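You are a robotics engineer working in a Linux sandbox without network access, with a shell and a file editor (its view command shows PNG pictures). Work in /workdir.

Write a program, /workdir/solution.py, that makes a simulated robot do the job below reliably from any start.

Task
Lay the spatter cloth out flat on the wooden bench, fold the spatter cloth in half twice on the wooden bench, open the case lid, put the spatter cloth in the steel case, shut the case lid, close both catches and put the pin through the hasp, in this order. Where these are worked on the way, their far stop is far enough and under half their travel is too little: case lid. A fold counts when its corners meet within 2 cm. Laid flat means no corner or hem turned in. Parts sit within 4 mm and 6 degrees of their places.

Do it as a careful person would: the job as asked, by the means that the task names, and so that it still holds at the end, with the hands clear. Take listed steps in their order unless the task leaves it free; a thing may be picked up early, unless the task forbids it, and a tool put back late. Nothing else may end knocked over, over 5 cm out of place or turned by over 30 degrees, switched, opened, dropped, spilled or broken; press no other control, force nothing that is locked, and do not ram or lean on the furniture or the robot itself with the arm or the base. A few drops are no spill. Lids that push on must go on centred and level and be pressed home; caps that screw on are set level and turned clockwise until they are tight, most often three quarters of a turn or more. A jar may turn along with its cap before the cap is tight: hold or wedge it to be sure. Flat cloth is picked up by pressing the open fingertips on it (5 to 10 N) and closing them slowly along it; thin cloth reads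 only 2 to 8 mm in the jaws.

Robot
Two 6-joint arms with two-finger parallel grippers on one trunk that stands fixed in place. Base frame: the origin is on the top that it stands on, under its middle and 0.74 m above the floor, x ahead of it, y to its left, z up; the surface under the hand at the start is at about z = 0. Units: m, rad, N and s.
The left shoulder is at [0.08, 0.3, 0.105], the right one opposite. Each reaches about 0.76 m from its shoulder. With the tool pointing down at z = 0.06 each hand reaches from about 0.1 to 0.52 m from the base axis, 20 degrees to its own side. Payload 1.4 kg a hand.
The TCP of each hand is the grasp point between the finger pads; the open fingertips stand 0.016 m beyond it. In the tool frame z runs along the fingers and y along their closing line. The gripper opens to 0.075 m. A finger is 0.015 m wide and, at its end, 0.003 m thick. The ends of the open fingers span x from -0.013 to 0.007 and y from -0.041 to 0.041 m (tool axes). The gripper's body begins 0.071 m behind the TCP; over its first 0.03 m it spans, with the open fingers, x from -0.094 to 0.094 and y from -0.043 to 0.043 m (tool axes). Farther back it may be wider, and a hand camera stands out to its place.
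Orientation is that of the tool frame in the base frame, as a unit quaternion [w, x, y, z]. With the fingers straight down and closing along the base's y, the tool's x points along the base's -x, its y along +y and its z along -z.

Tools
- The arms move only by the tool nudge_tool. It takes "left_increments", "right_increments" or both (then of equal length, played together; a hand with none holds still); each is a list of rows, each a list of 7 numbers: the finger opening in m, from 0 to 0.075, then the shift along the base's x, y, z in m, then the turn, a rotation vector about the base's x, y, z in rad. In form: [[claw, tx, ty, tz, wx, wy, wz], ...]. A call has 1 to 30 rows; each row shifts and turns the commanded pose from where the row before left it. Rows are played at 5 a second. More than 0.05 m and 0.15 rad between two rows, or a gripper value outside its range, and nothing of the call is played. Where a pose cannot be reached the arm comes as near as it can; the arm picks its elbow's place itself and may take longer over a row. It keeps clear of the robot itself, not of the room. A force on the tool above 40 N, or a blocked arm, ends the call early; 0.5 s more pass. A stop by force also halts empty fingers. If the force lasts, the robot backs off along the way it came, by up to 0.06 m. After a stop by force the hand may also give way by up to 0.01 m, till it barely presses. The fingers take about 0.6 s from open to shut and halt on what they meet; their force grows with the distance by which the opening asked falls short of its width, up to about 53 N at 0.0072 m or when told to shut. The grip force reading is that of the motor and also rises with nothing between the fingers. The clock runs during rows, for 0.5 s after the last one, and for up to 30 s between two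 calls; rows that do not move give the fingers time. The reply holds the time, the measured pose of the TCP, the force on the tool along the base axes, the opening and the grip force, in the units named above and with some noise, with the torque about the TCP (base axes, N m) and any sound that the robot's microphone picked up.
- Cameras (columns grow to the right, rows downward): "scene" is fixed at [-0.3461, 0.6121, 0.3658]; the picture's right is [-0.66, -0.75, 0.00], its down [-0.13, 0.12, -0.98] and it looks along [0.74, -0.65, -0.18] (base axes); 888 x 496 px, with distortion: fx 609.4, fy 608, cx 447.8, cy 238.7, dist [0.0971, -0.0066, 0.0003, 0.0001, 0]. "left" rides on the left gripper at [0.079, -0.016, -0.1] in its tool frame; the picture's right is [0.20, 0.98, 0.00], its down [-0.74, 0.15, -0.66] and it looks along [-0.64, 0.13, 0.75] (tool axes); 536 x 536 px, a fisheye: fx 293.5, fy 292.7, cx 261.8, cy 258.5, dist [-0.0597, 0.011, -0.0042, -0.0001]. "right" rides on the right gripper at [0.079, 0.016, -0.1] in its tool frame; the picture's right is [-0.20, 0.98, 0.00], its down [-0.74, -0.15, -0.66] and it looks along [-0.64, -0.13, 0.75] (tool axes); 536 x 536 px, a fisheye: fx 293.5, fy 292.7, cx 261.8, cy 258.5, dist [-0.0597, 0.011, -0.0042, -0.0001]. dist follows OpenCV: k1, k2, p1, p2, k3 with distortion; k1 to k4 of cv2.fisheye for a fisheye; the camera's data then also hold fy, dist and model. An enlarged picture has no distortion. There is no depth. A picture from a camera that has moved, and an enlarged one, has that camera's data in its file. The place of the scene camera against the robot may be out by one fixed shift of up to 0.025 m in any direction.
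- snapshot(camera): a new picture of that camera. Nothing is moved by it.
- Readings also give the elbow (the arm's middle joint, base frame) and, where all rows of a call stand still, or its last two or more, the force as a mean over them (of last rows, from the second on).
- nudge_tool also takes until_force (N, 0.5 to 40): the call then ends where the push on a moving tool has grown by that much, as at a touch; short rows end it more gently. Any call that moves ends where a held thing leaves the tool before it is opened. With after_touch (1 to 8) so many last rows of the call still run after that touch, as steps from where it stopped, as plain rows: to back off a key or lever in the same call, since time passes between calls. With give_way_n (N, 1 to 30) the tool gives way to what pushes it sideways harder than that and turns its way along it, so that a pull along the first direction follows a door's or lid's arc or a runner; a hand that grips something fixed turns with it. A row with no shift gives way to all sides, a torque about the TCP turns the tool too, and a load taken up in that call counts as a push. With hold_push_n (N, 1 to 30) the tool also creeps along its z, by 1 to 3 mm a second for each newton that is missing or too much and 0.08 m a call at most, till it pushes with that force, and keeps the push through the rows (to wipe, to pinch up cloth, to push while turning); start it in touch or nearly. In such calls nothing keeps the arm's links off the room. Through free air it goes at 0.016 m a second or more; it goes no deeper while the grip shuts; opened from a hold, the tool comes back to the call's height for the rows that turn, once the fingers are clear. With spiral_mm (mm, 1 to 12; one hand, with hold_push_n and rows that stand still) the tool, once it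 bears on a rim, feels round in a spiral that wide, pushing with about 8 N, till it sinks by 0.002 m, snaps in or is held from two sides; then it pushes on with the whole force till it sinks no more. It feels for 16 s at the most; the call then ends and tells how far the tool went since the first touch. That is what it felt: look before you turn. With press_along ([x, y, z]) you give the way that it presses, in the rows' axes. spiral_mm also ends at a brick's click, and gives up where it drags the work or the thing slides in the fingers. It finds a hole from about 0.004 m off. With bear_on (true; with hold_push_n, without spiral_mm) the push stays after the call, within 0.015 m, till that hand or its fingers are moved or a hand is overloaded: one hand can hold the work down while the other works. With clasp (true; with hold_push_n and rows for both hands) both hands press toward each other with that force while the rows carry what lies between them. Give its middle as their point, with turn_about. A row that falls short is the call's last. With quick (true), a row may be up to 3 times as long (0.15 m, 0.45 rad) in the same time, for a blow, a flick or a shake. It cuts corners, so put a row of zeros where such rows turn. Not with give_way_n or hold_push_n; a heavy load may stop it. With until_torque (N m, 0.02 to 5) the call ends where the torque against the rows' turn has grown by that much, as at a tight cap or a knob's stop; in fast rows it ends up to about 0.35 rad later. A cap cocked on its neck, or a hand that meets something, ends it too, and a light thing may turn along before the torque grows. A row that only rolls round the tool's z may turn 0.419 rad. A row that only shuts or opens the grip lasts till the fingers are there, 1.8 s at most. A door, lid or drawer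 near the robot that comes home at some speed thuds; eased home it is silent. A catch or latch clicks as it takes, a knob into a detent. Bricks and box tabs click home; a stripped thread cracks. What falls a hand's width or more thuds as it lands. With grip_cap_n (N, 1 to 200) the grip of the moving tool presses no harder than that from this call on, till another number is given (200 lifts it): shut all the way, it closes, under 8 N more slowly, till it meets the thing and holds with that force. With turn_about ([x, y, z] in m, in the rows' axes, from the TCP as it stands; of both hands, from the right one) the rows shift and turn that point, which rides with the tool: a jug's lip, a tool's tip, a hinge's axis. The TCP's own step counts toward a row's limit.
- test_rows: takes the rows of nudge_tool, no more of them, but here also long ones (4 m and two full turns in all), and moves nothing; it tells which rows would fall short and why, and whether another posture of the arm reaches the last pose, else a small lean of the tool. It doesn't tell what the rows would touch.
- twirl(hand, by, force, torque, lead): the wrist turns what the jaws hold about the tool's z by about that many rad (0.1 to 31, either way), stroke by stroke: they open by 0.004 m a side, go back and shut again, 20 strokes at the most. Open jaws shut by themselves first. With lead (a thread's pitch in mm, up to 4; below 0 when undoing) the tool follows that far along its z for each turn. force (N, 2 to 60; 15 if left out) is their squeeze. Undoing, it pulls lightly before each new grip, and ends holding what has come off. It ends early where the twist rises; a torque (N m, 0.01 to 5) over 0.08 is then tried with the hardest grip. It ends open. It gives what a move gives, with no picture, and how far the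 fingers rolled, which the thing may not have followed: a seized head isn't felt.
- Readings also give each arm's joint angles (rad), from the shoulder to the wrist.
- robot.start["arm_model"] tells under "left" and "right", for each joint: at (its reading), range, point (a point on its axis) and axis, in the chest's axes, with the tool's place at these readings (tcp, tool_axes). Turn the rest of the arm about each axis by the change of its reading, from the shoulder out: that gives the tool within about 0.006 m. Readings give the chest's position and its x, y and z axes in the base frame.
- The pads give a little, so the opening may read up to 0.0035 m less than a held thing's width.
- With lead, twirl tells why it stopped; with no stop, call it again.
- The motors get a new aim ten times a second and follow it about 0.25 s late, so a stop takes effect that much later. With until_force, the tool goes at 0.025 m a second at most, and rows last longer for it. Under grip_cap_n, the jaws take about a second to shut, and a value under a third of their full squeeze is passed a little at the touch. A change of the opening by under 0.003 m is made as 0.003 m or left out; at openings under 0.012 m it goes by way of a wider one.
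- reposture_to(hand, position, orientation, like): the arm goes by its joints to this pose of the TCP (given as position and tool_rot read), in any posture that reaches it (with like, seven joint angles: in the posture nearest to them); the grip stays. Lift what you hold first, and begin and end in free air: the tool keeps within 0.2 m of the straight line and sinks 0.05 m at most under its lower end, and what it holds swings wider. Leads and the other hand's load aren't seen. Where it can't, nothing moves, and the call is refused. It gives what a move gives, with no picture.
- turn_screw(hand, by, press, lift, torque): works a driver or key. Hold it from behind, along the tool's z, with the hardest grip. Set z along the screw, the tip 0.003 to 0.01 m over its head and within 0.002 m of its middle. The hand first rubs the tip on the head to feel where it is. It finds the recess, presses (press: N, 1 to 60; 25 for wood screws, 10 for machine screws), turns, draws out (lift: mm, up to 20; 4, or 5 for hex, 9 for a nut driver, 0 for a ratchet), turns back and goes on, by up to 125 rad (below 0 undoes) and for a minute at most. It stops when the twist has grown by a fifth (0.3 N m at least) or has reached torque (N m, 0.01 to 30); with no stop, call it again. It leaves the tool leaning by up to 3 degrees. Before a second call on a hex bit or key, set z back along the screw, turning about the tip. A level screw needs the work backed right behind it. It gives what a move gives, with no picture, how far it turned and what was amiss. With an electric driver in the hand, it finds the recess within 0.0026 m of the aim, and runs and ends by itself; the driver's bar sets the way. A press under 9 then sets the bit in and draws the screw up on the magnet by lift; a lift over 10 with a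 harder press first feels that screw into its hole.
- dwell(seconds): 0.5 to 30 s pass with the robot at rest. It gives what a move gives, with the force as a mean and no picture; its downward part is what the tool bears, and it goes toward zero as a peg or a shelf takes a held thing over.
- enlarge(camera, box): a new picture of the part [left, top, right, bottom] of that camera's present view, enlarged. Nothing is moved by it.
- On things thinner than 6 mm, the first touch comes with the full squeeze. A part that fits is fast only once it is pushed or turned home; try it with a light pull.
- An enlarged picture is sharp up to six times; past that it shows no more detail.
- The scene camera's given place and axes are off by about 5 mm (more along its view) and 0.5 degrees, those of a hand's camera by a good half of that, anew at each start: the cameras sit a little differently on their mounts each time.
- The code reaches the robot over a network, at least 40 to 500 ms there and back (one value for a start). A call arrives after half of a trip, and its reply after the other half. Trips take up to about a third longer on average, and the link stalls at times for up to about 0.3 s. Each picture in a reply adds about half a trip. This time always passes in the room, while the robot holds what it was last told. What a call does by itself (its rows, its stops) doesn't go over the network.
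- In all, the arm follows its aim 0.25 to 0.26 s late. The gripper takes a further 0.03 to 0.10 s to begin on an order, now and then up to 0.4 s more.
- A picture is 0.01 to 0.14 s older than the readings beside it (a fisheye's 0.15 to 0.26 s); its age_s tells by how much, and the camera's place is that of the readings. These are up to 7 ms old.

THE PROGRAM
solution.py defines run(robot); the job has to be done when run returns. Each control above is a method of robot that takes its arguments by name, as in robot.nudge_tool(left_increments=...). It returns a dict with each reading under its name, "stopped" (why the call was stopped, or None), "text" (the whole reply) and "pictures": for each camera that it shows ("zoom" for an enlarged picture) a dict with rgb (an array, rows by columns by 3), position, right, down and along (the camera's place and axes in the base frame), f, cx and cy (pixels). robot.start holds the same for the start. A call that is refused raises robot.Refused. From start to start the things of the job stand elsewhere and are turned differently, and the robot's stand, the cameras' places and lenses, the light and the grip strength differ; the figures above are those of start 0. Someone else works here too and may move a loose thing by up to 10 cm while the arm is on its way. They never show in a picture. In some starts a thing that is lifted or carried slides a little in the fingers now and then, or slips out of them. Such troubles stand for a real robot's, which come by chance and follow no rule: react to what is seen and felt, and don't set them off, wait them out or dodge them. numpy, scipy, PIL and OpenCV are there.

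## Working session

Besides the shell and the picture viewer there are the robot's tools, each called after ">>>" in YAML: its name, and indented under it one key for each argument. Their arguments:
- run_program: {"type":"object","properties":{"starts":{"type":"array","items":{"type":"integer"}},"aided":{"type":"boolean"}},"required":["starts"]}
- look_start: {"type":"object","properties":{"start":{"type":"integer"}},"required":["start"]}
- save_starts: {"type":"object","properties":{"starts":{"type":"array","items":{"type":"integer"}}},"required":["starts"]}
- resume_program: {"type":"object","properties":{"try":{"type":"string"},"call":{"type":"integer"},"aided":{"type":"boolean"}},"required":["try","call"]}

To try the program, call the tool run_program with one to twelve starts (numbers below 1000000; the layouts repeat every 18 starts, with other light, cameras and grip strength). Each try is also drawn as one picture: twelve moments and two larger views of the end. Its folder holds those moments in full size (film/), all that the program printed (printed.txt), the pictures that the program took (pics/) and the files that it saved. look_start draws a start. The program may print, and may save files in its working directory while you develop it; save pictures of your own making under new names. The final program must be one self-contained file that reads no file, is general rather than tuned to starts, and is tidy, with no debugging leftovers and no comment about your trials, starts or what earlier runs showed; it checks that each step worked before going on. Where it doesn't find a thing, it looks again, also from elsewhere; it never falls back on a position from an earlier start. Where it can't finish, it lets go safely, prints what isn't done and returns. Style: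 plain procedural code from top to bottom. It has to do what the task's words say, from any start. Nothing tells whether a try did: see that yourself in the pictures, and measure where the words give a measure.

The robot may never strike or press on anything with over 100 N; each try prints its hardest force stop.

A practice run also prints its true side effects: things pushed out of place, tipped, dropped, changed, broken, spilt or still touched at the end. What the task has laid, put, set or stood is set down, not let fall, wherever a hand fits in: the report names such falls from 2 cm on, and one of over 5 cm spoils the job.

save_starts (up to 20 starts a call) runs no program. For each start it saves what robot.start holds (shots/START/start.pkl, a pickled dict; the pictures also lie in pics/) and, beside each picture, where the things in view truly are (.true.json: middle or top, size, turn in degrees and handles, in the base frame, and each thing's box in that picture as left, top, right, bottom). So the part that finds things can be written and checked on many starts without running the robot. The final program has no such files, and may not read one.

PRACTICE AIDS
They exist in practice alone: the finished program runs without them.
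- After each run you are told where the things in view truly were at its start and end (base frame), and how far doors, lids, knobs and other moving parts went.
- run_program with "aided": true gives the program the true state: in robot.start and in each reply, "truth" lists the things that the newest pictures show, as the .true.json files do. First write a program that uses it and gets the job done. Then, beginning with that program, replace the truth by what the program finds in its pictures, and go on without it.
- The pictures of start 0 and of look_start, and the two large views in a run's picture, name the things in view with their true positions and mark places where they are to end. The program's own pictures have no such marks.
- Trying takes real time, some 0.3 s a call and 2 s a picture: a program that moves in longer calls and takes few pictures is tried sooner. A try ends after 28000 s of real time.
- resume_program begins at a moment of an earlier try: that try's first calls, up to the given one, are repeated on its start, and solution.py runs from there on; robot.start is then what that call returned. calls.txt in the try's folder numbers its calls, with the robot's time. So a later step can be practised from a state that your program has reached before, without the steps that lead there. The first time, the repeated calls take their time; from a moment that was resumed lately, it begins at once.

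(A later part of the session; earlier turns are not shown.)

```bash
cd /workdir/src; cat f_flat.py
```

```text
# ---------------------------------------------------------------- sliding the cloth on the bench

LANE = -0.33  # the middle line of the free bench, in the bench's frame


def out_from_robot(x):
    """The case frame's x for a place so far ahead of the robot."""
    return x - S.bench[0]


def away():
    return level(S.bench[2])


def plan_stroke(hand, start, end, shun=(0, 0, 0), other=False):
    """How the shut fingertips best slide from start to end, the hand leaning away from the direction `shun`.

    Returns the cost, the joint readings above the start, and those along the way."""
    share = np.array([0, 0, 0.33, 0.67, 1, 1])
    points = start + share[:, None] * (end - start) + np.array([HOVER, 0, 0, 0, 0, HOVER])[:, None] * UP
    best = np.zeros(5)
    for spread in (1, 0.4, 0.15):
        tries = best + np.linspace(0, spread, 150)[:, None] ** 0.5 * S.random.normal(size=(150, 5)) * [0.5, 0.3, 0.35, 0.2, 1.2]
        lean, swing = (tries[:, [k]] + tries[:, [k + 1]] * (share - 0.5) for k in (0, 2))
        R = hand_axes(heading(points - arm_base(hand)), lean) @ turn(0, swing) @ turn(2, tries[:, 4:])
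        q = joints_at(hand, points, R)
        cost = 2 + 2 * R[..., 2, 2] - 0.7 * R[..., 2] @ shun + 0.25 * (R[..., 0] @ unit(end - start)) ** 2
        cost = cost.mean(1) + strain(hand, q, 0, other=other).max(1) + 0.01 * tries[:, 4] ** 2
        best, path = tries[np.argmin(cost)], q[np.argmin(cost)]
    return SimpleNamespace(hand=hand, cost=cost.min(), above=path[0], whole=path, path=path[1:-1], start=start, end=end)


def set_on(stroke, push, from_outside=0.0):
    """Press the shut fingertips on the start of a stroke, coming in low from `from_outside` ahead of it."""
    hand, ahead = stroke.hand, from_outside * unit(stroke.end - stroke.start)
    R = true_tool(hand, stroke.above, S.errors[hand])[1]
    hover(hand, stroke.start + ahead, R, 0)
    bench = 0
    if from_outside:
        bear_down({hand: stroke.start + ahead}, 3)
        bench = min(tip_pose(hand)[0][2], 0.007)
        ease([hand], bench + 0.012, 0.002)
    bear_down({hand: stroke.start + bench * UP}, push)


def slide(strokes, push):
    """Run the strokes, and go on by what the soft arms have stayed behind."""
    pressing = dict(hold_push_n=push, press_along=[0, 0, -1])
    if not follow({s.hand: through(s.path, 6) for s in strokes}, 0.012, **pressing):
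        lags = {s.hand: (s.end - tip_pose(s.hand)[0]) * [1, 1, 0] for s in strokes}
        play({hand: [[0, *unit(lag) * np.clip(size(lag) - 0.01, 0, 0.04) / 4, 0, 0, 0]] * 4 for hand, lag in lags.items()}, **pressing)


def lift_off(hands):
    shift(hands, 0.09 * UP, 0.04)


def drag(moves, from_outside=0.0):
    """Press the cloth and slide it, with both hands at once if they can. moves: for each hand, start and end."""
    strokes, other = {}, False
    for hand in ("left", "right", "left") if len(moves) > 1 else moves:
        strokes[hand] = plan_stroke(hand, *moves[hand], other=other)
        other = strokes[hand].whole
    turns = [list(strokes.values())]
    if max(stroke.cost for stroke in turns[0]) > 3:
        turns = [[min((plan_stroke(hand, *move) for hand in SIDE), key=lambda stroke: stroke.cost)] for move in moves.values()]
    for strokes in turns:
        note("drag", *(x for s in strokes for x in (s.hand, s.cost, in_bench(s.start), in_bench(s.end))))  # dev
        if max(stroke.cost for stroke in strokes) <= 3:
            if len(strokes) == 1:
                park(OTHER[strokes[0].hand])
            for stroke in strokes[::-1]:
                set_on(stroke, 6, from_outside)
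            slide(strokes, 6)
            lift_off([stroke.hand for stroke in strokes])


def turn_cloth(middle, to, angle, push=5):
    """Press the open fingertips on the middle of the cloth, and turn it as they slide it to another place."""
    share = np.linspace(0, 1, 25)
    points = middle + share[:, None] * (to - middle)
    R = hand_axes(heading(middle - arm_base("right")) + np.linspace(-0.8, 0.8, 9)[:, None] + (share - 0.5) * angle)
    paths = joints_at("right", points, R)
    costs = strain("right", paths, OPEN).max(1) + 0.01 * abs(paths[..., 5]).max(1)
    note("turn", angle, costs.min())  # dev
    if not costs.min() < 3:
        return drag({"right": (middle, to)})
    hover("right", middle + 0.02 * UP, R[np.argmin(costs), 0], OPEN)
    bear_down({"right": middle + 0.003 * UP}, push)
    follow({"right": paths[np.argmin(costs)]}, 0.012, hold_push_n=push, press_along=[0, 0, -1])
    lift_off(["right"])


def near_edge(hand):
    """The bench frame's x from which on a hand can pinch a corner at its side of the lane."""
    for x in out_from_robot(np.arange(0.15, 0.26, 0.01)):
        point = grip_place(hand, at_bench(x, LANE + SIDE[hand] * CLOTH / 2), S.bench[2])
        if stance(hand, point, S.bench[2], BITE + GAP, other=False)[1] < 0.15:
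            break
    return x


def push_back(corners):
    """Slide corners that lie too near the robot away from it. True if there were any."""
    short = {hand: S.near[hand] - in_bench(corner)[0] for hand, corner in corners.items()}
    if max(short.values()) < 0.01:
        return False
    starts = {hand: corner * [1, 1, 0] + 0.062 * away() + 0.03 * SIDE[hand] * np.cross(away(), UP)
              for hand, corner in corners.items() if short[hand] > -0.01}
    drag({hand: (start, start + (max(short.values()) + 0.012) * away()) for hand, start in starts.items()})
    return True


# ---------------------------------------------------------------- taking a hem and laying it down

INSET = 0.018  # from a corner to the grip, along the hem
BITE, GAP = 0.038, 0.012  # from the hem to the finger on the cloth, and to the finger on the bench
TUCK = 0.031  # how far the hem springs out from the fingertips when they open
HANG = 0.273  # how far the cloth hangs below them


def grip_place(hand, corner, way):
    """Where a hand pinches a corner, closing along the heading `way` into the cloth."""
    return corner * [1, 1, 0] + (BITE - GAP) / 2 * level(way) + INSET * level(way - SIDE[hand] * np.pi / 2)


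def is_bare(view, point):
    spots = square(point, 0.01)[None]
    return sample(view, wooden(view) * unhidden(view), spots).mean() > 0.7


def take_corners(ends, tilt):
    """Pinch two corners, each across its own hem as far as the arms allow. True if both are held."""
    square_on = heading(into_cloth({hand: end["point"] for hand, end in ends.items()}))
    for share in (1, 0.6, 0.3, 0):
        ways = {hand: square_on + share * wrap(heading(end["inward"]) + SIDE[hand] * np.pi / 4 - square_on)
                for hand, end in ends.items()}
        points = {hand: grip_place(hand, end["point"], ways[hand]) for hand, end in ends.items()}
        axes, cost = stances(points, ways, BITE + GAP, tilt)
        if cost < 2:
            break
    note("take", cost, share, wrap(ways["left"] - square_on), wrap(ways["right"] - square_on))  # dev
    if cost > 4:
        return False
    for hand in ("right", "left"):
        hover(hand, points[hand], axes[hand], BITE + GAP)
    for hand, end in ends.items():
        view = look(hand)
        seen = corner_near(view, end["point"], end["inward"])
        if seen is not None:
            points[hand] = grip_place(hand, seen[0], ways[hand])
        elif is_bare(view, end["point"] + 0.03 * end["inward"]):
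            return False
    if not pinch(points):
        let_go(SIDE)
        return False
    for hand in SIDE:
        turn_held([hand], S.bench[2] - ways[hand])
    return True


def hang(x):
    """Lift the held hem over the lane and draw it taut. Returns the places at x on the bench for the hands."""
    span = min(size(between_hands()), 0.26) - 0.01
    places = abreast(max(x, out_from_robot(0.31)), LANE, HANG + 0.03, span)
    carry({hand: [(tip_pose(hand)[0] + place) / 2 + 0.04 * UP, place] for hand, place in places.items()}, step=0.025)
    if all(map(holds, SIDE)):
        span = stretch(0.266) - 0.004
    scene()  # dev
    return abreast(x, LANE, 0, span)


def draw(places, way, path, within=0.002, **options):
    """Take the hands through steps (ahead, height) from their places on the bench, and settle them at the last."""
    routes = {hand: [place + ahead * way + z * UP for ahead, z in path] for hand, place in places.items()}
    carry(routes, **options)
    settle({hand: route[-1] for hand, route in routes.items()}, within)


def lay_sheet():
    """Hang the cloth by its held hem and lay it down toward the robot."""
    reach = out_from_robot(0.45 + 0.2 * max(S.bench[1] - 0.095, 0))
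    places = hang(min(LEAFLET_X - 0.015, S.near["right"] + CLOTH, reach))
    draw(places, -away(), [(-0.02, HANG + 0.01)], 0.006)
    draw(places, -away(), [(-0.01, HANG - 0.016), (0.03, HANG - 0.04), (0.13, HANG - 0.11), (0.21, 0.072), (HANG, RELEASE)])
    let_go(SIDE)


def lay_lower_half():
    """Hang the cloth by its held hem and lay its lower half down away from the robot. Returns the start's places."""
    places = hang(min(out_from_robot(0.27), LEAFLET_X - 0.19))
    draw(places, away(), [(-0.018, HANG + 0.014)], 0.004, step=0.012)
    path = [(0.016, HANG - 0.014), (0.055, 0.235), (0.125, 0.18), (0.205, 0.092), (0.16, 0.082)]
    draw(places, away(), path, 0.006)
    return places


def swap_hems():
    """Lay the held cloth down so that its other hem lies nearest."""
    draw(lay_lower_half(), away(), [(0.125, 0.058), (0.112, RELEASE)], 0.006)
    let_go(SIDE)


# ---------------------------------------------------------------- laying the cloth flat

def near_ends(corners, mask):
    """The cloth's near left and near right corner; where none is seen, the rim's outermost point there."""
    rim, options = rim_of(mask), {}
    for hand, side in SIDE.items():
        inward = level(S.bench[2] - side * np.pi / 4)
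        outermost = dict(point=rim[np.argmin(rim @ inward)], inward=inward, doubt=4.5, rough=1, seen=False)
        options[hand] = [dict(end, cost=end["doubt"] + (end["point"] - outermost["point"]) @ inward / 0.03 - 2 * end["inward"] @ inward)
                         for end in [outermost] + [dict(corner, seen=True) for corner in corners] if end["inward"] @ inward > 0.35]
    pairs = [(left, right) for left in options["left"] for right in options["right"]]
    return dict(zip(SIDE, min(pairs, key=lambda pair: pair[0]["cost"] + pair[1]["cost"] + 9 * (
        pair[0]["inward"] @ pair[1]["inward"] < -0.7) + 20 * (size(pair[0]["point"] - pair[1]["point"]) < 0.09))))


def hems_between(corners, mask):
    """How doubtful it is that a whole hem lies straight between two corners, and these; the surest first."""
    hems, rim = [], rim_of(mask)
    for pair in itertools.permutations(corners, 2):
        ends = {hand: corner["point"] for hand, corner in zip(SIDE, pair)}
        way = into_cloth(ends)
        askew = [wrap(heading(corner["inward"]) - heading(way) + side * np.pi / 4) for corner, side in zip(pair, (1, -1))]
        short, bulge = CLOTH - size(ends["right"] - ends["left"]), -((rim - ends["left"]) @ way).min()
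        hems.append((pair[0]["doubt"] + pair[1]["doubt"] + abs(np.array(askew)).sum() / 0.3 + max(short / 0.03, -short / 0.008)
                     + bulge / 0.015, ends))
    return sorted(hems, key=lambda hem: hem[0])


def best_hem(corners, mask, just_laid, hangs):
    """By how much the cloth must turn for the hem that is best to take to face the robot; None if none is seen.

    The more `hangs` have been in vain since the last turn, the sooner it is a side hem."""
    options = []
    for doubt, ends in hems_between(corners, mask):
        angle = wrap(S.bench[2] - heading(into_cloth(ends)))
        note("hem", doubt, angle, *map(truth_of, ends.values())) if doubt < 18 else 0  # dev
        if doubt < 14:
            options.append((doubt + min(2.5, 6.5 - 2 * hangs) * abs(np.sin(angle)) + (0.5 if just_laid else -1.5) * np.cos(angle), angle))
    return min(options)[1] if options else None


def pull_out(ends):
    """Draw the two near corners toward the robot and apart."""
    moves = {}
    for hand, end in ends.items():
        start = end["point"] * [1, 1, 0] + (0.014 if end["seen"] and end["rough"] > 0.05 else 0.021) * end["inward"]
        x = in_bench(start)[0]
        x = min(x, np.clip(x - 0.035, S.near[hand] + 0.015, S.near["right"] + 0.035))
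        moves[hand] = start, at_bench(x, LANE + SIDE[hand] * 0.131), end["inward"]
    drag(moves, 0.03)


def is_flat(mask):
    """True if an outline is that of the whole cloth, out to each corner."""
    corners = outer_corners(mask)
    sides, diagonals = size(corners - np.roll(corners, 1, 0)), size(corners[:2] - corners[2:])
    note("flat?", spread_of(mask), sides, diagonals)  # dev
    return spread_of(mask) > 0.955 and sides.min() > 0.925 * CLOTH and diagonals.min() > 0.945 * np.sqrt(2) * CLOTH


def lane_middle():
    return at_bench(out_from_robot(0.315), LANE)


def turn_heap(views, mask):
    """Turn the heap so that a corner of it points to the near left or the near right. Returns a new survey."""
    corners = sure_corners(views)
    aim = S.bench[2] + np.pi / 4 - (heading(corners[0]["inward"]) if corners else 0)
    to_turn = 1.7 + wrap(aim - 1.7, np.pi / 2)
    for _ in range(3):
        if to_turn < 0.55:
            break
        turn_cloth(middle_of(mask), lane_middle(), min(1.15 * to_turn, 2.3))
        before, (views, mask) = mask, survey(lane_middle())
        to_turn -= turn_between(before, mask)
        state("turned"); note("to_turn", to_turn)  # dev
    return views, mask


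def take_near_corners(views, mask):
    """Draw out the two corners that lie nearest and pinch them. Returns if both are held, and if they lay clean."""
    pulls, missed, tilts = 0, False, [0, 0, 0.05, -0.03, 0.05]
    while tilts and not is_flat(mask):
        ends = near_ends(sure_corners(views), mask)
        span = size(ends["left"]["point"] - ends["right"]["point"])
        note("ends", span, *(x for e in ends.values() for x in (truth_of(e["point"]), e["doubt"], e["rough"])))  # dev
        clean = span > 0.27 and max(end["rough"] for end in ends.values()) < 0.07
        unsure = span < 0.25 or not all(end["seen"] for end in ends.values())
        if missed or not clean and pulls < 1 + (spread_of(mask) < 0.8) * (int(span < 0.285) + unsure):
            pull_out(ends)
            pulls, missed = pulls + 1, False
        else:
            tilt = tilts.pop(0)
            if len(tilts) < 2 or not push_back({hand: end["point"] for hand, end in ends.items()}):
                missed = not take_corners(ends, tilt)
                if not missed:
                    return True, clean
        views, mask = survey(middle_of(mask))
        state("near")  # dev
    return False, False


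def lay_flat():
    """Hang the cloth by two corners and lay it down, till it lies flat. Returns a survey of it."""
    lays, hangs, turns = 0, 0, 0
    for attempt in range(14):
        views, mask = survey(lane_middle())
        state("flat")  # dev
        if is_flat(mask):
            return views, mask
        angle = best_hem(sure_corners(views), mask, lays > 0, hangs) if attempt else None
        if angle is None and spread_of(mask) < 0.42 and not attempt % 4:
            views, mask = turn_heap(views, mask)
        elif angle is not None and 0.55 < abs(angle) < 2.5 and turns < 3:
            turn_cloth(middle_of(mask), lane_middle(), np.clip(2 * angle, -2.3, 2.3))
            lays, hangs, turns = 0, 0, turns + 1
            continue
        turns, swap = 0, lays > 0 if angle is None else abs(angle) >= 2.5
        with another_try():
            held, clean = take_near_corners(views, mask)
            swap = lays > 1 or swap and not clean
            note("SWAP" if swap else "LAY", held, clean)  # dev
            if held:
                swap_hems() if swap else lay_sheet()
                lays, hangs = 0 if swap else lays + 1, hangs + 1
    raise Failed("the cloth does not lie flat")
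```

```bash
cd /workdir/src; cat c_move.py; diff <(sed -n '/def take_packet/,$p' old/r045/g_fold.py) <(sed -n '/def take_packet/,$p' g_fold.py)
```

```text
# ---------------------------------------------------------------- keeping clear

# The case's frame has x along the hinge and y from the catches to the hinge. The bench's frame is the case's as it
# is first found. In it, these bound the free bench:
LEAFLET_X, TRAY_X, TRAY_Y, FIXTURE_Y = 0.12, -0.025, -0.507, 0.2
PILE = 0.09  # what lies loose on the bench is no higher


def from_frame(frame, x, y, z):
    return np.stack(np.broadcast_arrays(x, y, z), -1) @ turn(2, frame[2]).T + [frame[0], frame[1], 0]


def to_frame(frame, points):
    return (np.asarray(points, float) - [frame[0], frame[1], 0]) @ turn(2, frame[2])


def at_case(x, y, z=0.0):
    return from_frame(S.case, x, y, z)


def at_bench(x, y, z=0.0):
    return from_frame(S.bench, x, y, z)


def in_bench(points):
    return to_frame(S.bench, points)


def body(hand, q, grip, errors=None):
    """Centres and radii of spheres that cover the arm. The fingers come first and the upper arm last."""
    errors = S.errors[hand] if errors is None else errors
    half = grip / 2
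    finger = ((0.002, 0.002, 0.012, 0.004), (-0.002, 0.003, 0, 0.008), (-0.008, 0.004, -0.015, 0.012),
              (-0.012, 0.007, -0.035, 0.016), (-0.006, 0.012, -0.058, 0.015), (-0.04, 0.008, -0.052, 0.02),
              (-0.08, 0.012, -0.06, 0.014))
    gripper = [[x, side * (half + y), z, r] for x, y, z, r in finger for side in (1, -1)]
    gripper += [[x, y, -0.083, 0.017] for x in (-0.078, -0.044, -0.012) for y in (-0.03, 0.03)]
    gripper += [[-0.07, 0, -0.105, 0.03], [-0.044, 0, -0.115, 0.034], [-0.044, 0, -0.15, 0.034],
                [0.03, -0.008 * SIDE[hand], -0.11, 0.01], [0.085, -0.016 * SIDE[hand], -0.104, 0.02]]
    parts = ([[0, 0, z, 0.038] for z in (0, 0.07, 0.14, 0.2)],
             [[0, 0, 0, 0.05]] + [[-0.06, 0, z, 0.035] for z in (0.05, 0.11, 0.17)],
             [[-0.07, 0, 0, 0.044], [-0.03, 0, -0.04, 0.035], [0, 0, -0.074, 0.045]], gripper)
    centres = [origin[..., None, :] + np.array(part)[:, :3] @ np.swapaxes(R, -1, -2)
               for (origin, R), part in zip(links(hand, q + errors[:6]), parts)]
    radii = np.concatenate([np.array(part)[:, 3] for part in parts[::-1]])
    return np.concatenate(centres[::-1], -2) + errors[6:9], radii


def box_distance(points, low, high):
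    gap = np.maximum(np.array(low) - points, points - np.array(high))
    return size(np.maximum(gap, 0)) + np.minimum(gap.max(-1), 0)


def own_clearance(hand, q, grip, other):
    """How far the arm keeps from the robot itself, beyond the room that the robot insists on."""
    centres, radii = body(hand, q, grip, np.zeros(9))
    own = size(centres[..., :-4, None, :] - centres[..., None, -4:-1, :]).min(-1) - radii[-1] - 0.012
    own[..., -4:] = 1
    centres, radii = centres[..., :-4, :], radii[:-4]
    gaps = [own, size(centres[..., :2]) - np.where(centres[..., 2] < 0.12, 0.062, 0.04)]
    gaps += [box_distance(centres, [0.025, y - 0.1, -1], [0.095, y + 0.1, 0.07]) - 0.017 for y in (-0.3, 0.3)]
    if other is not False:
        other = joints(OTHER[hand]) if other is True else other
        theirs, their_radii = body(OTHER[hand], other, S.grip[OTHER[hand]], np.zeros(9))
        squares = (centres ** 2).sum(-1)[..., None] + (theirs ** 2).sum(-1)[..., None, :]
        apart = np.sqrt(abs(squares - 2 * centres @ np.swapaxes(theirs, -1, -2)))
        gaps.append((apart - their_radii).min(-1) - 0.015)
    return (np.min(gaps, 0) - radii).min(-1)


def case_boxes():
    """The ring, the catches, and the shut case with its handle or the walls and lid of the open one."""
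    boxes = [([-0.14, -0.087], [-0.106, -0.063, 0.056]), ([-0.088, -0.14], [0.088, -0.106, 0.06])]
    boxes += [([x - 0.018, -0.168], [x + 0.018, -0.106, 0.042]) for x in (-0.07, 0.07)]
    if not S.lid_open:
        return boxes + [([-0.112, -0.115], [0.112, 0.12, 0.056]), ([-0.052, -0.072], [0.052, -0.058, 0.088])]
    boxes += [([x - 0.003, -0.115], [x + 0.003, 0.115, 0.05]) for x in (-0.109, 0.109)]
    boxes += [([-0.112, y], [0.112, 0.19, z]) for y, z in ((0.106, 0.09), (0.115, 0.16), (0.13, 0.29))]
    return boxes + [([-0.112, -0.115], [0.112, -0.106, 0.05])]


def clearance(hand, q, grip=OPEN, floor=0.0, case=True, other=True):
    """The arm's least distance from the room. The bench counts as `floor` high, and not for the fingers at 0."""
    centres, radii = body(hand, q, grip)
    local, radii = in_bench(centres[..., :-4, :]), radii[:-4]
    bench = local[..., 2] - floor
    if floor == 0:
        bench[..., :8] = 1
    boxes = [([-1, -2], [TRAY_X, TRAY_Y, 0.012]), ([-1, -2], [TRAY_X, TRAY_Y - 0.02, 0.045]), ([-1, FIXTURE_Y], [1, 2, 0.075])]
    gaps = [bench, 0.866 * (LEAFLET_X - local[..., 0]) + 0.5 * local[..., 2]]
    gaps += [box_distance(local, [*low, -1], high) for low, high in boxes]
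    if case:
        local = to_frame(S.case, centres[..., :-4, :])
        gaps += [box_distance(local, [*low, -1], high) for low, high in case_boxes()]
    return np.nan_to_num(np.minimum((np.min(gaps, 0) - radii).min(-1), own_clearance(hand, q, grip, other)), nan=-1.0)


# ---------------------------------------------------------------- moving

def joints(hand):
    return read_joints(S.reply, hand)


def tip_pose(hand):
    p, R = true_tool(hand, joints(hand), S.errors[hand])
    return p + R @ TIP, R


def joints_at(hand, tip, R):
    return readings_for(hand, tip - R @ TIP, R)


def width(hand):
    return S.reply[hand + "_grip_width"]


def angle_between(A, B):
    return np.arccos(np.clip(((A * B).sum((-1, -2)) - 1) / 2, -1, 1))


def hand_axes(yaw, lean=0.0):
    """Fingers down and closing across the heading `yaw`, their tips leaning forward along it."""
    return turn(2, yaw) @ turn(1, -np.asarray(lean)) @ DOWN


def play(rows, **options):
    """Send rows to the hands. Returns why they were stopped, if they were."""
    for first in range(0, max(map(len, rows.values())), 30):
        part = {hand: np.array(r[first:first + 30], float) for hand, r in rows.items()}
        S.reply = S.robot.nudge_tool(**{hand + "_increments": r.tolist() for hand, r in part.items()}, **options)
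        S.grip.update({hand: r[-1, 0] for hand, r in part.items()})
        if S.reply["stopped"]:
            return S.reply["stopped"]
    return None


def follow(paths, step=0.035, grip=None, **options):
    """Run the hands together along finely spaced paths of joint readings, at most `step` a row."""
    poses = {hand: forward(hand, path) for hand, path in paths.items()}
    if any(np.isnan(p).any() for p, _ in poses.values()):
        raise Failed("a place is out of reach")
    effort = np.max([np.maximum(size(np.diff(p, axis=0)) / step, angle_between(R[1:], R[:-1]) / 0.135)
                     for p, R in poses.values()], 0)
    effort = np.r_[0, np.cumsum(effort + 1e-6)]
    marks = np.linspace(0, effort[-1], int(effort[-1]) + 2)
    rows = {}
    for hand, path in paths.items():
        p, R = forward(hand, np.stack([np.interp(marks, effort, joint) for joint in np.transpose(path)], -1))
        turns = Rotation.from_matrix(R[1:] @ R[:-1].transpose(0, 2, 1)).as_rotvec()
        rows[hand] = np.c_[np.full(len(turns), S.grip[hand] if grip is None else grip), np.diff(p, axis=0), turns]
    return play(rows, **options)


def through(waypoints, pieces=12):
    """A finely spaced path through joint waypoints."""
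    return np.concatenate([np.linspace(a, b, pieces, axis=-2) for a, b in zip(waypoints, waypoints[1:])], -2)


def line(hand, tip, R=None):
    """The joint path on which the fingertips go straight to a place."""
    start, R0 = tip_pose(hand)
    share = np.linspace(0, 1, 25)[:, None]
    turning = np.zeros(3) if R is None else Rotation.from_matrix(R @ R0.T).as_rotvec()
    return joints_at(hand, start + share * (tip - start), spin(share * turning) @ R0)


def go(hand, tip, R=None, **options):
    return follow({hand: line(hand, tip, R)}, **options)


def shift(hands, by, step=0.03, **options):
    """Move the hands by a vector without turning them."""
    count = int(size(np.array(by, float)) / step) + 1
    return play({hand: [[S.grip[hand], *np.divide(by, count), 0, 0, 0]] * count for hand in hands}, **options)


def settle(aims, within=0.0012):
    """Take out what the soft joints leave between the fingertips and their aims."""
    for gain in (1, 0.8, 0.6, 0.5):
        misses = {hand: aim - tip_pose(hand)[0] for hand, aim in aims.items()}
        rows = {hand: [[S.grip[hand], *miss * min(gain, 0.03 / size(miss)), 0, 0, 0]]
                for hand, miss in misses.items() if size(miss) > within}
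        if not rows or play(rows):
            return


def fingers(hands, openings, **options):
    return play({hand: [[opening, 0, 0, 0, 0, 0, 0] for opening in openings] for hand in hands}, **options)


def travel(hand, goal, grip=None, floor=PILE):
    """Take the arm through free air to the joint readings `goal`, round what is in the way."""
    start = joints(hand)
    spread = np.linspace(0, 0.7, 240)[:, None] * [1, 1, 1, 1, 0.5, 0.3]
    vias = np.clip((start + goal) / 2 + spread * S.random.normal(size=spread.shape), JOINT_LOW + 0.06, JOINT_HIGH - 0.06)
    paths = through([start + 0 * vias, vias, goal + 0 * vias], 9)
    tight = np.maximum(0.03 - clearance(hand, paths, floor=floor), 0) + 0.3 * np.maximum(0.05 - joint_room(paths), 0)
    via = vias[np.argmin(size(vias - start) + size(vias - goal) + 1000 * (tight ** 2).sum(1) + 10 * tight.sum(1))]
    if follow({hand: through([start, via, goal], 20)}, step=0.045, grip=grip):
        raise Failed(f"the {hand} arm met something on its way")
    return size(forward(hand, joints(hand))[0] - forward(hand, goal)[0]) < 0.03


def park(hand):
    """Fold the arm back over its own base, turned aside as far as it must be to keep off the open lid."""
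    q = np.array([[post * SIDE[hand], -0.5, 1.95, 1.2, 0, 0] for post in (0.1, 0.4, 0.7, 1.0, 1.3)])
    travel(hand, q[np.argmax(np.minimum(clearance(hand, q, other=False), 0.03))], grip=OPEN)


# ---------------------------------------------------------------- looking

def arms_in_sight(hand, q):
    """The spheres that can hide something from this hand's camera: its own arm above the wrist, and the other arm."""
    (own, own_radii), (theirs, their_radii) = body(hand, q, OPEN), body(OTHER[hand], joints(OTHER[hand]), OPEN)
    fixed = np.r_[theirs, [arm_base(h) - 0.05 * UP for h in SIDE]]
    fixed = np.broadcast_to(fixed, own.shape[:-2] + fixed.shape)
    return np.concatenate([own[..., -8:, :], fixed], -2), np.r_[own_radii[-8:], their_radii, 0.05, 0.05] + 0.008


def white_balance(picture):
    """The colour gains that make the gripper's body, at the foot of its camera's picture, a neutral grey."""
    grey = picture["rgb"][455:530, 225:305].mean((0, 1))
    return grey[1] / grey


def look(hand, box=None):
    """A picture from a hand's camera, in true colours and with the camera's true place."""
    if box is None:
        view = S.robot.snapshot(camera=hand)["pictures"][hand]
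    else:
        view = S.robot.enlarge(camera=hand, box=[int(b) for b in box])["pictures"]["zoom"]
    view = dict(view, hand=hand, q=joints(hand), grip=width(hand), arms=arms_in_sight(hand, joints(hand)))
    view["eye"], view["axes"] = true_camera(hand, view["q"], S.errors[hand])
    view["rgb"] = np.clip(view["rgb"] * S.balance[hand] + 0.5, 0, 255).astype(np.uint8)
    keep_view(view)  # dev
    return view


def viewpoints(hand, target, near, far, count=6000, slants=(0, 1)):
    """Reachable joint readings from which the camera sees the target above the fingers."""
    slant, bearing, roll, distance = S.random.uniform([slants[0], 0, 0, near], [slants[1], 7, 7, far], (count, 4)).T
    camera = turn(2, bearing) @ turn(1, np.pi - slant) @ turn(2, roll)
    eye = target - camera[..., 2] * distance[:, None]
    eye0, axes0 = true_camera(hand, joints(hand), S.errors[hand])
    p0, R0 = true_tool(hand, joints(hand), S.errors[hand])
    R = camera @ turn(0, -0.48) @ axes0.T @ R0
    q = readings_for(hand, eye + R @ (R0.T @ (p0 - eye0)), R)
    good = joint_room(q) > 0.1
    good[good] = clearance(hand, q[good], floor=PILE) > 0.025
    if not good.any():
        raise Failed("there is no view of a place")
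    return q[good]


def behind_arms(eye, directions, centres, radii):
    centres = centres - eye[..., None, :]
    grazing = np.sqrt(np.maximum((centres ** 2).sum(-1) - radii ** 2, 0))
    return (directions @ np.swapaxes(centres, -1, -2) > grazing[..., None, :]).any(-1)


def shows(hand, q, spots):
    """Which spots the camera has in clear sight at joint readings q, and the way from it to each."""
    eye, axes = true_camera(hand, q, S.errors[hand])
    lens = S.robot.start["pictures"][hand]
    ways = spots - eye[..., None, :]
    u, v = np.moveaxis(to_pixels(lens, ways @ axes) - [lens["cx"], lens["cy"]], -1, 0)
    clear = (np.hypot(u, v) < 245) & (v < 0.6 * np.maximum(0, abs(u) - 100) - 55)
    return clear & ~behind_arms(eye, unit(ways), *arms_in_sight(hand, q)), ways


def look_over(hand, spots, views=(), distance=0.35, from_side=False):
    """Take the picture that adds most to what the views so far show of these spots."""
    spots = np.reshape(spots, (-1, 3))
    q = viewpoints(hand, spots.mean(0), 0.6 * distance, 1.5 * distance, 8000, (1.2, 1.7) if from_side else (0, 1))
    clear, ways = shows(hand, q, spots)
    worth = clear * abs(from_side - unit(ways)[..., 2] ** 2) * np.minimum(distance / size(ways), 1)
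    for view in views:
        seen, old_ways = shows(view["hand"], view["q"], spots)
        worth *= np.where(seen, 0.4 * np.minimum(size(unit(ways) - unit(old_ways)) / 0.45, 1), 1)
    travel(hand, q[np.argmax(worth.sum(1) / (1 + 0.04 * size(q - joints(hand))))], grip=OPEN)
    return look(hand)


def square(middle, side, count=5):
    """A level grid of spots about a point."""
    steps = np.linspace(-side / 2, side / 2, count)
    return middle + np.array([[x, y, 0] for x in steps for y in steps])


def rough_case(view):
    """The place (x, y, yaw) of the shut case, if this view shows most of it."""
    mask = case_mask(view)
    if mask is None:
        return None
    points = on_plane(view, outline(mask), CASE_TOP)[:, :2]
    middle, sides, angle = cv2.minAreaRect(points.astype(np.float32) * 1000)
    if min(sides) < 150 or max(sides) > 330:
        return None
    yaws = np.radians(angle) + np.arange(4) * np.pi / 2
    lid = np.stack(np.meshgrid(np.linspace(-0.05, 0.05, 20), np.linspace(-0.09, -0.04, 20), [0.075]), -1)[:, :, 0]
    dark = view["rgb"][..., 1] < 0.6 * np.median(view["rgb"][mask][:, 1])
    handle = [sample(view, dark, lid @ turn(2, yaw).T + np.r_[middle, 0] / 1000).mean() + np.cos(yaw) for yaw in yaws]
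    return np.r_[np.array(middle) / 1000, (yaws[np.argmax(handle)] + np.pi) % (2 * np.pi) - np.pi]


def find_case():
    """Find the case, and from views all round it what the readings of each arm are out by."""
    rest = {hand: joints(hand) for hand in SIDE}
    for hand in SIDE:
        shift([hand], [-0.08, 0, 0.02])
        park(hand)
    for hand, y in (("left", 0.1), ("right", -0.1), ("left", 0.3), ("right", -0.3)):
        case = rough_case(look_over(hand, square([0.35, y, 0], 0.3)))
        if case is not None:
            break
        park(hand)
    else:
        raise Failed("the case was not found")
    S.case, S.bench, views = case, case, []
    for _ in range(2):
        for hand in ("left", "right"):
            park(OTHER[hand])
            q = viewpoints(hand, at_case(0, 0, CASE_TOP), 0.2, 0.45, 12000)
            chosen = [q[0]]
            while len(chosen) < 10:
                chosen.append(q[np.argmax(size((q[:, None] - chosen) * [2, 1.5, 1.5, 1.5, 1, 0.7]).min(1))])
            while chosen:
                travel(hand, chosen.pop(np.argmin(size(chosen - joints(hand)))))
                views.append(look(hand))
        S.case, S.errors, left_over = fit_errors(views, S.case, rest)
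        note("case", S.case, "left over", np.percentile(left_over, [50, 80, 100]) * 293, len(left_over))  # dev
        if np.percentile(left_over, 80) < 0.008:
            S.bench = S.case
            return
    raise Failed("the views of the case do not agree")


def locate_case(hand):
    """Look where the case now stands. True if its outline is that of the shut case."""
    park(OTHER[hand])
    views, rim = [], at_case(*np.meshgrid(*[np.linspace(-CASE_HALF, CASE_HALF, 3)] * 2), CASE_TOP / 2)
    for count in range(1, 5):
        views.append(look_over(hand, rim, views, 0.3))
        lines = [(view["eye"], case_outline(view) @ view["axes"].T) for view in views]
        if count == 1 or sum(len(line) for _, line in lines) < 120:
            continue
        case = S.case
        for scale in (0.04, 0.01, 0.003):
            fit = least_squares(outline_misses, case, x_scale=[0.02, 0.02, 0.05], loss="cauchy", f_scale=scale, args=(lines,))
            case = fit.x
        note("locate", case - S.case, np.percentile(abs(fit.fun), [50, 70, 90]), len(fit.fun), D.truth["steel case"]["centre"], D.truth["steel case"]["yaw"])  # dev
        if np.percentile(abs(fit.fun), 70) < 0.008:
            S.case = case
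            return True
    return False


def begin(robot):
    S.robot, S.reply = robot, robot.start
    S.grip = {hand: OPEN for hand in SIDE}
    S.errors = {hand: 0 * ERROR_SPREAD for hand in SIDE}
    S.balance = {hand: white_balance(robot.start["pictures"][hand]) for hand in SIDE}
    S.random = np.random.default_rng(0)
    S.case = S.bench = np.array([0.36, 0.1, 0.0])
    S.lid_open, S.held, S.touched, S.pin = False, {}, {}, None
2c2
<     """Take the packet by its crease, one finger of the right hand below it. Returns the way out through the crease."""
---
>     """Take the packet by its crease, one finger of the right hand below it. Returns the way from there into it."""
25c25
<     return -inward
---
>     return inward
28,33c28,36
< def lay_in_case(held_way):
<     """Carry the packet, held by its crease, over the open case and lay it on the floor from the hinge on."""
<     way, places = level(S.case[2] - np.pi / 2), {"right": at_case(0, 0.095, 0.004)}
<     turn_held(["right"], heading(way) - heading(held_way))
<     carry({"right": [tip_pose("right")[0] * [1, 1, 0] + (PACKET + 0.09) * UP]}, step=0.012)
<     draw(places, way, [(0.15, PACKET + 0.09), (0.05, PACKET + 0.08), (0.005, PACKET + 0.045)], 0.01, step=0.015)
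---
> def lay_in_case(inward):
>     """Carry the packet, held by its crease, over the open case and lay it on the floor from the far wall on.
> 
>     It lands on its other side, which evens out how its layers have slid on each other."""
>     way, places = -level(S.case[2]), {"right": at_case(0.088, -0.004, 0.004)}
>     turn_held(["right"], heading(way) - heading(inward))
>     start = tip_pose("right")[0] * [1, 1, 0]
>     carry({"right": [start + (PACKET + 0.03) * UP, (start + at_case(0.03, 0)) / 2 + (PACKET + 0.09) * UP]}, step=0.012)
>     draw(places, way, [(0.06, PACKET + 0.085), (0.04, PACKET + 0.025)], 0.01, step=0.015)
35c38
<     drape(places, way, PACKET, [(0.125, PACKET - 0.075), (0.15, 0.032), (0.16, 0.016)], 0.35)
---
>     drape(places, way, PACKET - 0.008, [(0.12, PACKET - 0.075), (0.145, 0.032), (0.155, 0.016)], 0.35)
```

```bash
cd /workdir; cat src/dev.py; cat /tmp/t4.py; grep -n -E "ridge1|on_edge|hems |pinched|MISS1|flat\?" runs/046_start109/log.txt | cut -c1-220 | sed -n 1,60p
```

```text
import pickle, time, traceback, collections
LOG = []; TXT = []; D = SimpleNamespace(calls=0, t0=time.time(), truth={}, start=None, case0=None)
def fmt(x):
    if isinstance(x, (np.ndarray, list, tuple)):
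        try: return str(np.round(np.array(x, float), 4).tolist()).replace(' ', '')
        except Exception: return str(x)
    return f'{x:.4g}' if isinstance(x, (float, np.floating)) else str(x)
def note(*a):
    TXT.append(f'[{D.calls} t={S.reply["clock"]:.0f} w={time.time()-D.t0:.0f}] ' + ' '.join(map(fmt, a)))
def keep_view(view):
    v = dict(view); v['png'] = cv2.imencode('.jpg', v.pop('rgb'), [cv2.IMWRITE_JPEG_QUALITY, 97, cv2.IMWRITE_JPEG_SAMPLING_FACTOR, cv2.IMWRITE_JPEG_SAMPLING_FACTOR_444])[1]; v['call'] = D.calls; v['truth'] = dict(D.truth); v['case'] = S.case
    v['where'] = [f.name for f in traceback.extract_stack()[-7:-2] if f.name[0] != '<']; v['errors'] = S.errors[view['hand']] if view.get('hand') in SIDE else None
    LOG.append(v)
    t = D.truth['spatter cloth']
    note('  view', len(LOG) - 1, view.get('hand'), '/'.join(v['where'][-3:]), in_bench(true_corners()).round(3), t['lies_open'], t['top_z'])
BLANK = dict(now=-1, centre=[0, 0, 0], yaw=0, own_corners=np.zeros((4, 3)), lies_open=-1, top_z=-1)
def take_truth(r):
    for t in (r.get('truth') or [])[::-1]:
        if t['name'] == 'steel case':
            k = [k for k in t if k.startswith('top') and np.size(t[k]) == 3]
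            if not k: continue
            t = dict(t, centre=t[k[0]])
        D.truth[t['name']] = {**BLANK, **t}
    if D.case0 is None and D.truth['steel case'] is not BLANK: D.case0 = np.array(D.truth['steel case']['centre']) * [1, 1, 0]
class Proxy:
    def __init__(self, robot):
        self.r = robot; self.start = robot.start; self.Refused = robot.Refused
        D.truth = {k: BLANK for k in ('spatter cloth', 'steel case', 'case lid', 'locking pin')}; take_truth(robot.start)
    def __getattr__(self, name):
        def call(**kw):
            if S.reply['clock'] > LIMIT and not getattr(D, 'over', 0): D.over = 1; raise RuntimeError('time')
            r = getattr(self.r, name)(**kw); D.calls += 1; take_truth(r)
            if 'left_position' in r:
                S.reply = r
                where = '/'.join(f.name for f in traceback.extract_stack()[-6:-1] if f.name not in ('play', 'follow', 'run', 'main', '<module>'))
                extra = [l for l in r['text'].split('\n') if l and not l.startswith(('left', 'right', 'chest', 'clock'))]
                for h in SIDE:
                    if h + '_increments' in kw or kw.get('hand') == h or name == 'dwell':
                        note('   ', where, h[0], len(kw.get(h + '_increments', [])), 'tip', in_bench(tip_pose(h)[0]), 'F', r[h + '_force'], 'M', r[h + '_moment'], 'w', r[h + '_grip_width'], r[h + '_grip_force'], r['stopped'] or '', *extra)
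            return r
        return call
def dump():
    pickle.dump(dict(views=LOG, state={k: v for k, v in vars(S).items() if k not in ('robot', 'reply', 'random')}, start=D.start, case0=D.case0), open('log.pkl', 'wb'))
    open('log.txt', 'w').write('\n'.join(TXT) + '\n')
def scene(tag=''):
    v = dict(S.robot.snapshot(camera='scene')['pictures']['scene']); keep_view(v)
main, LIMIT = run, 1250
def run(robot):
    robot = Proxy(robot)
    try: main(robot)
    except Exception:
        TXT.append(traceback.format_exc()); print(traceback.format_exc()[-200:])
    finally: dump()
def in_truth(p):
    return at_bench(*(np.array(p, float) - (0 if D.case0 is None else D.case0)).T)
def true_corners():
    return in_truth(D.truth['spatter cloth']['own_corners'])
def state(tag):
    T=D.truth['spatter cloth']; c=in_bench(true_corners())
    note('STATE',tag,T['lies_open'],T['top_z'],c.round(3),'pairs mm',[round(1000*size(c[i]-c[j])) for i,j in ((0,1),(3,2),(0,3),(1,2),(0,2),(1,3))]); LOG[-1]['tag']=str(tag)
def truth_of(p):
    d=size((true_corners()-p)[:,:2]); return f'c{d.argmin()}:{1000*d.min():.0f}'
def dev_resume(robot, keep_case=False):
    import zlib, base64
    S.reply=robot.start
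    robot.start=dict(robot.start,pictures={h:robot.snapshot(camera=h)['pictures'][h] for h in SIDE}); begin(robot)
    saved=pickle.loads(zlib.decompress(base64.b64decode(SAVED)))
    D.start=min(saved,key=lambda s:min(size(np.array(saved[s]['q'])-joints(h)).min() for h in SIDE))
    vars(S).update(saved[D.start]['state']); D.case0=saved[D.start]['case0']; S.lid_open=False
    if not keep_case: S.case=S.bench
    S.grip={h:(width(h) if width(h)>.01 else 0) for h in SIDE}; note('resumed',D.start,time.time()%10000)
def dev_start(robot):
    import zlib, base64
    begin(robot); saved=pickle.loads(zlib.decompress(base64.b64decode(SAVED)))
    far=lambda s:size(np.array(saved[s]['scene'])-robot.start['pictures']['scene']['position'])
    D.start=min(saved,key=far)
    if far(D.start)>1e-4: D.start=-1; find_case()
    else:
        st=saved[D.start]['state']; S.errors=st['errors']; S.case=S.bench=st['bench']; D.case0=saved[D.start]['case0']
        for hand in SIDE: shift([hand], [-0.08, 0, 0.02]); park(hand)
    note('start',D.start); S.near={hand:near_edge(hand) for hand in SIDE}; clear_lane()
def true_box():
    c=true_corners()*[1,1,0]; return c[np.argsort((heading(c-c.mean(0))-S.bench[2]-np.pi/2)%(2*np.pi))]
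import re,sys
run=sys.argv[1]
for s in sys.argv[2:]:
    out='== '+s
    for l in open(f'/workdir/runs/{run}_start{s}/log.txt'):
        m=re.match(r'\[(\d+) t=(\d+) w=\d+\] (\S+) ?(.*)',l)
        if not m:
            if 'Failed:' in l: out+=' <'+l.split('Failed:')[1].strip()[:22]+'>'
            continue
        t,k,r=m[2],m[3],m[4].split()
        if k=='STATE' and r[0] in('flat','unfold'): out+=f' ({t}:{r[1]})'
        elif k=='STATE' and r[0] in('stowed','packet'): out+=f' {t}:{r[0]} {max(eval(" ".join(r[r.index("mm")+1:])) or [0]):.0f}'
        elif k=='drag': out+='d'
        elif k=='turn': out+='t'
        elif k in('LAY','SWAP'): out+=f' {k}{r[0][0]}{r[1][0]}'
        elif k=='MISS1': out+=f' {r[0][0]}[{float(r[1]):.0f},{float(r[2]):.0f},{1000*float(r[3]):.1f}]'
        elif k=='MISS2': out+=f' M2[{float(r[0]):.0f},{float(r[1]):.0f}]'
        elif k=='closed': out+=f' cl{1000*float(r[0]):.1f}'
        elif k=='JUDGE': out+=f'\n    {t} {r[0]} {r[1][0]} {float(r[2]):.0f};'
        elif k in('UNFOLD','KIND'): out+=' '+k+''.join(r)
    print(out)
25:[15 t=27 w=51] flat? 0.285 [0.1771,0.0921,0.1987,0.1381] [0.2236,0.2142]
43:[29 t=62 w=147] flat? 0.3314 [0.1739,0.1698,0.1376,0.1571] [0.2083,0.2401]
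86:[65 t=130 w=326] flat? 0.4611 [0.2001,0.2604,0.1031,0.2521] [0.2907,0.2966]
130:[102 t=197 w=479] flat? 0.4845 [0.1997,0.2789,0.1051,0.2654] [0.3097,0.3068]
157:[117 t=226 w=569] pinched left 0.0023
159:[118 t=226 w=574] pinched right 0.002
220:[146 t=280 w=735] flat? 0.9955 [0.3,0.3034,0.2901,0.301] [0.4257,0.4189]
221:[146 t=280 w=735] ridge1 0.08334 [-0.0334,0.9882,-0.1494] [0.005,-0.1494,-0.9888] [0.0338,-0.9994,-0.0] [-0.0,0.0,-1.0] {'left': 0.0, 'right': -0.0025}
225:[149 t=290 w=748] hems left [155.5,146.6667] true [-152.0,-150.0,144.0,149.0] 0.0469
226:[149 t=290 w=748] on_edge left 0.75
228:[150 t=290 w=751] hems right [156.8158,150.1667] true [-149.0,-147.0,148.0,152.0] 0.0469
229:[150 t=290 w=751] on_edge right 4.1
251:[164 t=310 w=809] pinched left 0.0023
253:[165 t=310 w=813] pinched right 0
255:[166 t=310 w=818] hems left [134.0,129.4167] true [-138.0,-131.0,129.0,159.0] 0.0023
256:[166 t=310 w=818] MISS1 left -4.583 263.4 0.0023 True
258:[167 t=310 w=822] hems right [141.2273,163.3214] true [-134.0,-128.0,133.0,163.0] 0
259:[167 t=310 w=822] MISS1 right 22.09 304.5 0 False
280:    raise Failed("the ridge was not pinched up well")
281:<run_path>.Failed: the ridge was not pinched up well
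297:[187 t=352 w=918] flat? 0.9867 [0.289,0.299,0.292,0.3001] [0.4215,0.413]
298:[187 t=352 w=918] ridge1 0.08261 [-0.0155,0.9886,-0.1494] [0.0023,-0.1494,-0.9888] [0.0157,-0.9999,-0.0] [-0.0,0.0,-1.0] {'left': np.float64(-0.00036666666666666846), 'right': np.float64(-0.001)}
303:[191 t=367 w=940] hems left [151.5,142.7857] true [-148.0,-147.0,143.0,147.0] 0.0469
304:[191 t=367 w=940] on_edge left 2.814
306:[192 t=367 w=943] hems right [156.2632,146.9615] true [-148.0,-148.0,142.0,147.0] 0.0469
307:[192 t=367 w=943] on_edge right 7.656
325:[202 t=382 w=996] pinched left 0.0023
327:[203 t=382 w=1000] pinched right 0
329:[204 t=382 w=1004] hems left [131.25,126.5] true [-133.0,-127.0,125.0,164.0] 0.0023
330:[204 t=382 w=1004] MISS1 left -4.75 257.8 0.0023 True
332:[205 t=382 w=1008] hems right [138.8929,164.4118] true [-133.0,-128.0,124.0,164.0] 0
333:[205 t=382 w=1008] MISS1 right 25.52 303.3 0 False
355:    raise Failed("the ridge was not pinched up well")
356:<run_path>.Failed: the ridge was not pinched up well
372:[226 t=428 w=1121] flat? 0.9925 [0.285,0.301,0.294,0.3032] [0.4243,0.4124]
373:[226 t=428 w=1121] ridge1 0.08472 [-0.0187,0.9886,-0.1494] [0.0028,-0.1494,-0.9888] [0.0189,-0.9998,-0.0] [-0.0,0.0,-1.0] {'left': np.float64(-0.0007466666666666688), 'right': np.float64(0.0005)}
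377:[229 t=439 w=1135] hems left [143.5263,148.2941] true [-143.0,-138.0,150.0,154.0] 0.0469
378:[229 t=439 w=1135] on_edge left -0.6111
380:[230 t=439 w=1137] hems right [158.4412,146.0] true [-151.0,-146.0,142.0,145.0] 0.0469
381:[230 t=439 w=1137] on_edge right 7.409
404:[243 t=457 w=1190] pinched left 0.0023
406:[244 t=457 w=1194] pinched right 0
408:[245 t=457 w=1198] hems left [132.6667,127.5] true [-131.0,-130.0,127.0,165.0] 0.0023
409:[245 t=457 w=1198] MISS1 left -5.167 260.2 0.0023 True
411:[246 t=457 w=1202] hems right [140.45,163.5] true [-134.0,-133.0,124.0,162.0] 0
412:[246 t=457 w=1202] MISS1 right 23.05 304 0 False
434:    raise Failed("the ridge was not pinched up well")
435:<run_path>.Failed: the ridge was not pinched up well
451:[267 t=502 w=1303] flat? 0.9867 [0.284,0.3051,0.2911,0.3013] [0.4214,0.4142]
452:[267 t=502 w=1303] ridge1 0.08839 [-0.0317,0.9883,-0.1494] [0.0048,-0.1494,-0.9888] [0.032,-0.9995,-0.0] [-0.0,0.0,-1.0] {'left': np.float64(-0.0011600000000000033), 'right': np.float64(0.002)}
457:[271 t=516 w=1320] hems left [148.5,144.1667] true [-148.0,-145.0,144.0,148.0] 0.0469
458:[271 t=516 w=1320] on_edge left 2.093
460:[272 t=516 w=1323] hems right [154.6429,149.75] true [-147.0,-144.0,145.0,149.0] 0.0475
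461:[272 t=516 w=1323] on_edge right 5.682
481:[284 t=535 w=1383] pinched left 0.0023
483:[285 t=535 w=1386] pinched right 0
485:[286 t=535 w=1389] hems left [132.9231,127.5] true [-133.0,-129.0,129.0,165.0] 0.0023
486:[286 t=535 w=1389] MISS1 left -5.423 260.4 0.0023 True
488:[287 t=535 w=1392] hems right [135.7,168.75] true [-129.0,-125.0,133.0,168.0] 0
489:[287 t=535 w=1392] MISS1 right 33.05 304.5 0 False
```

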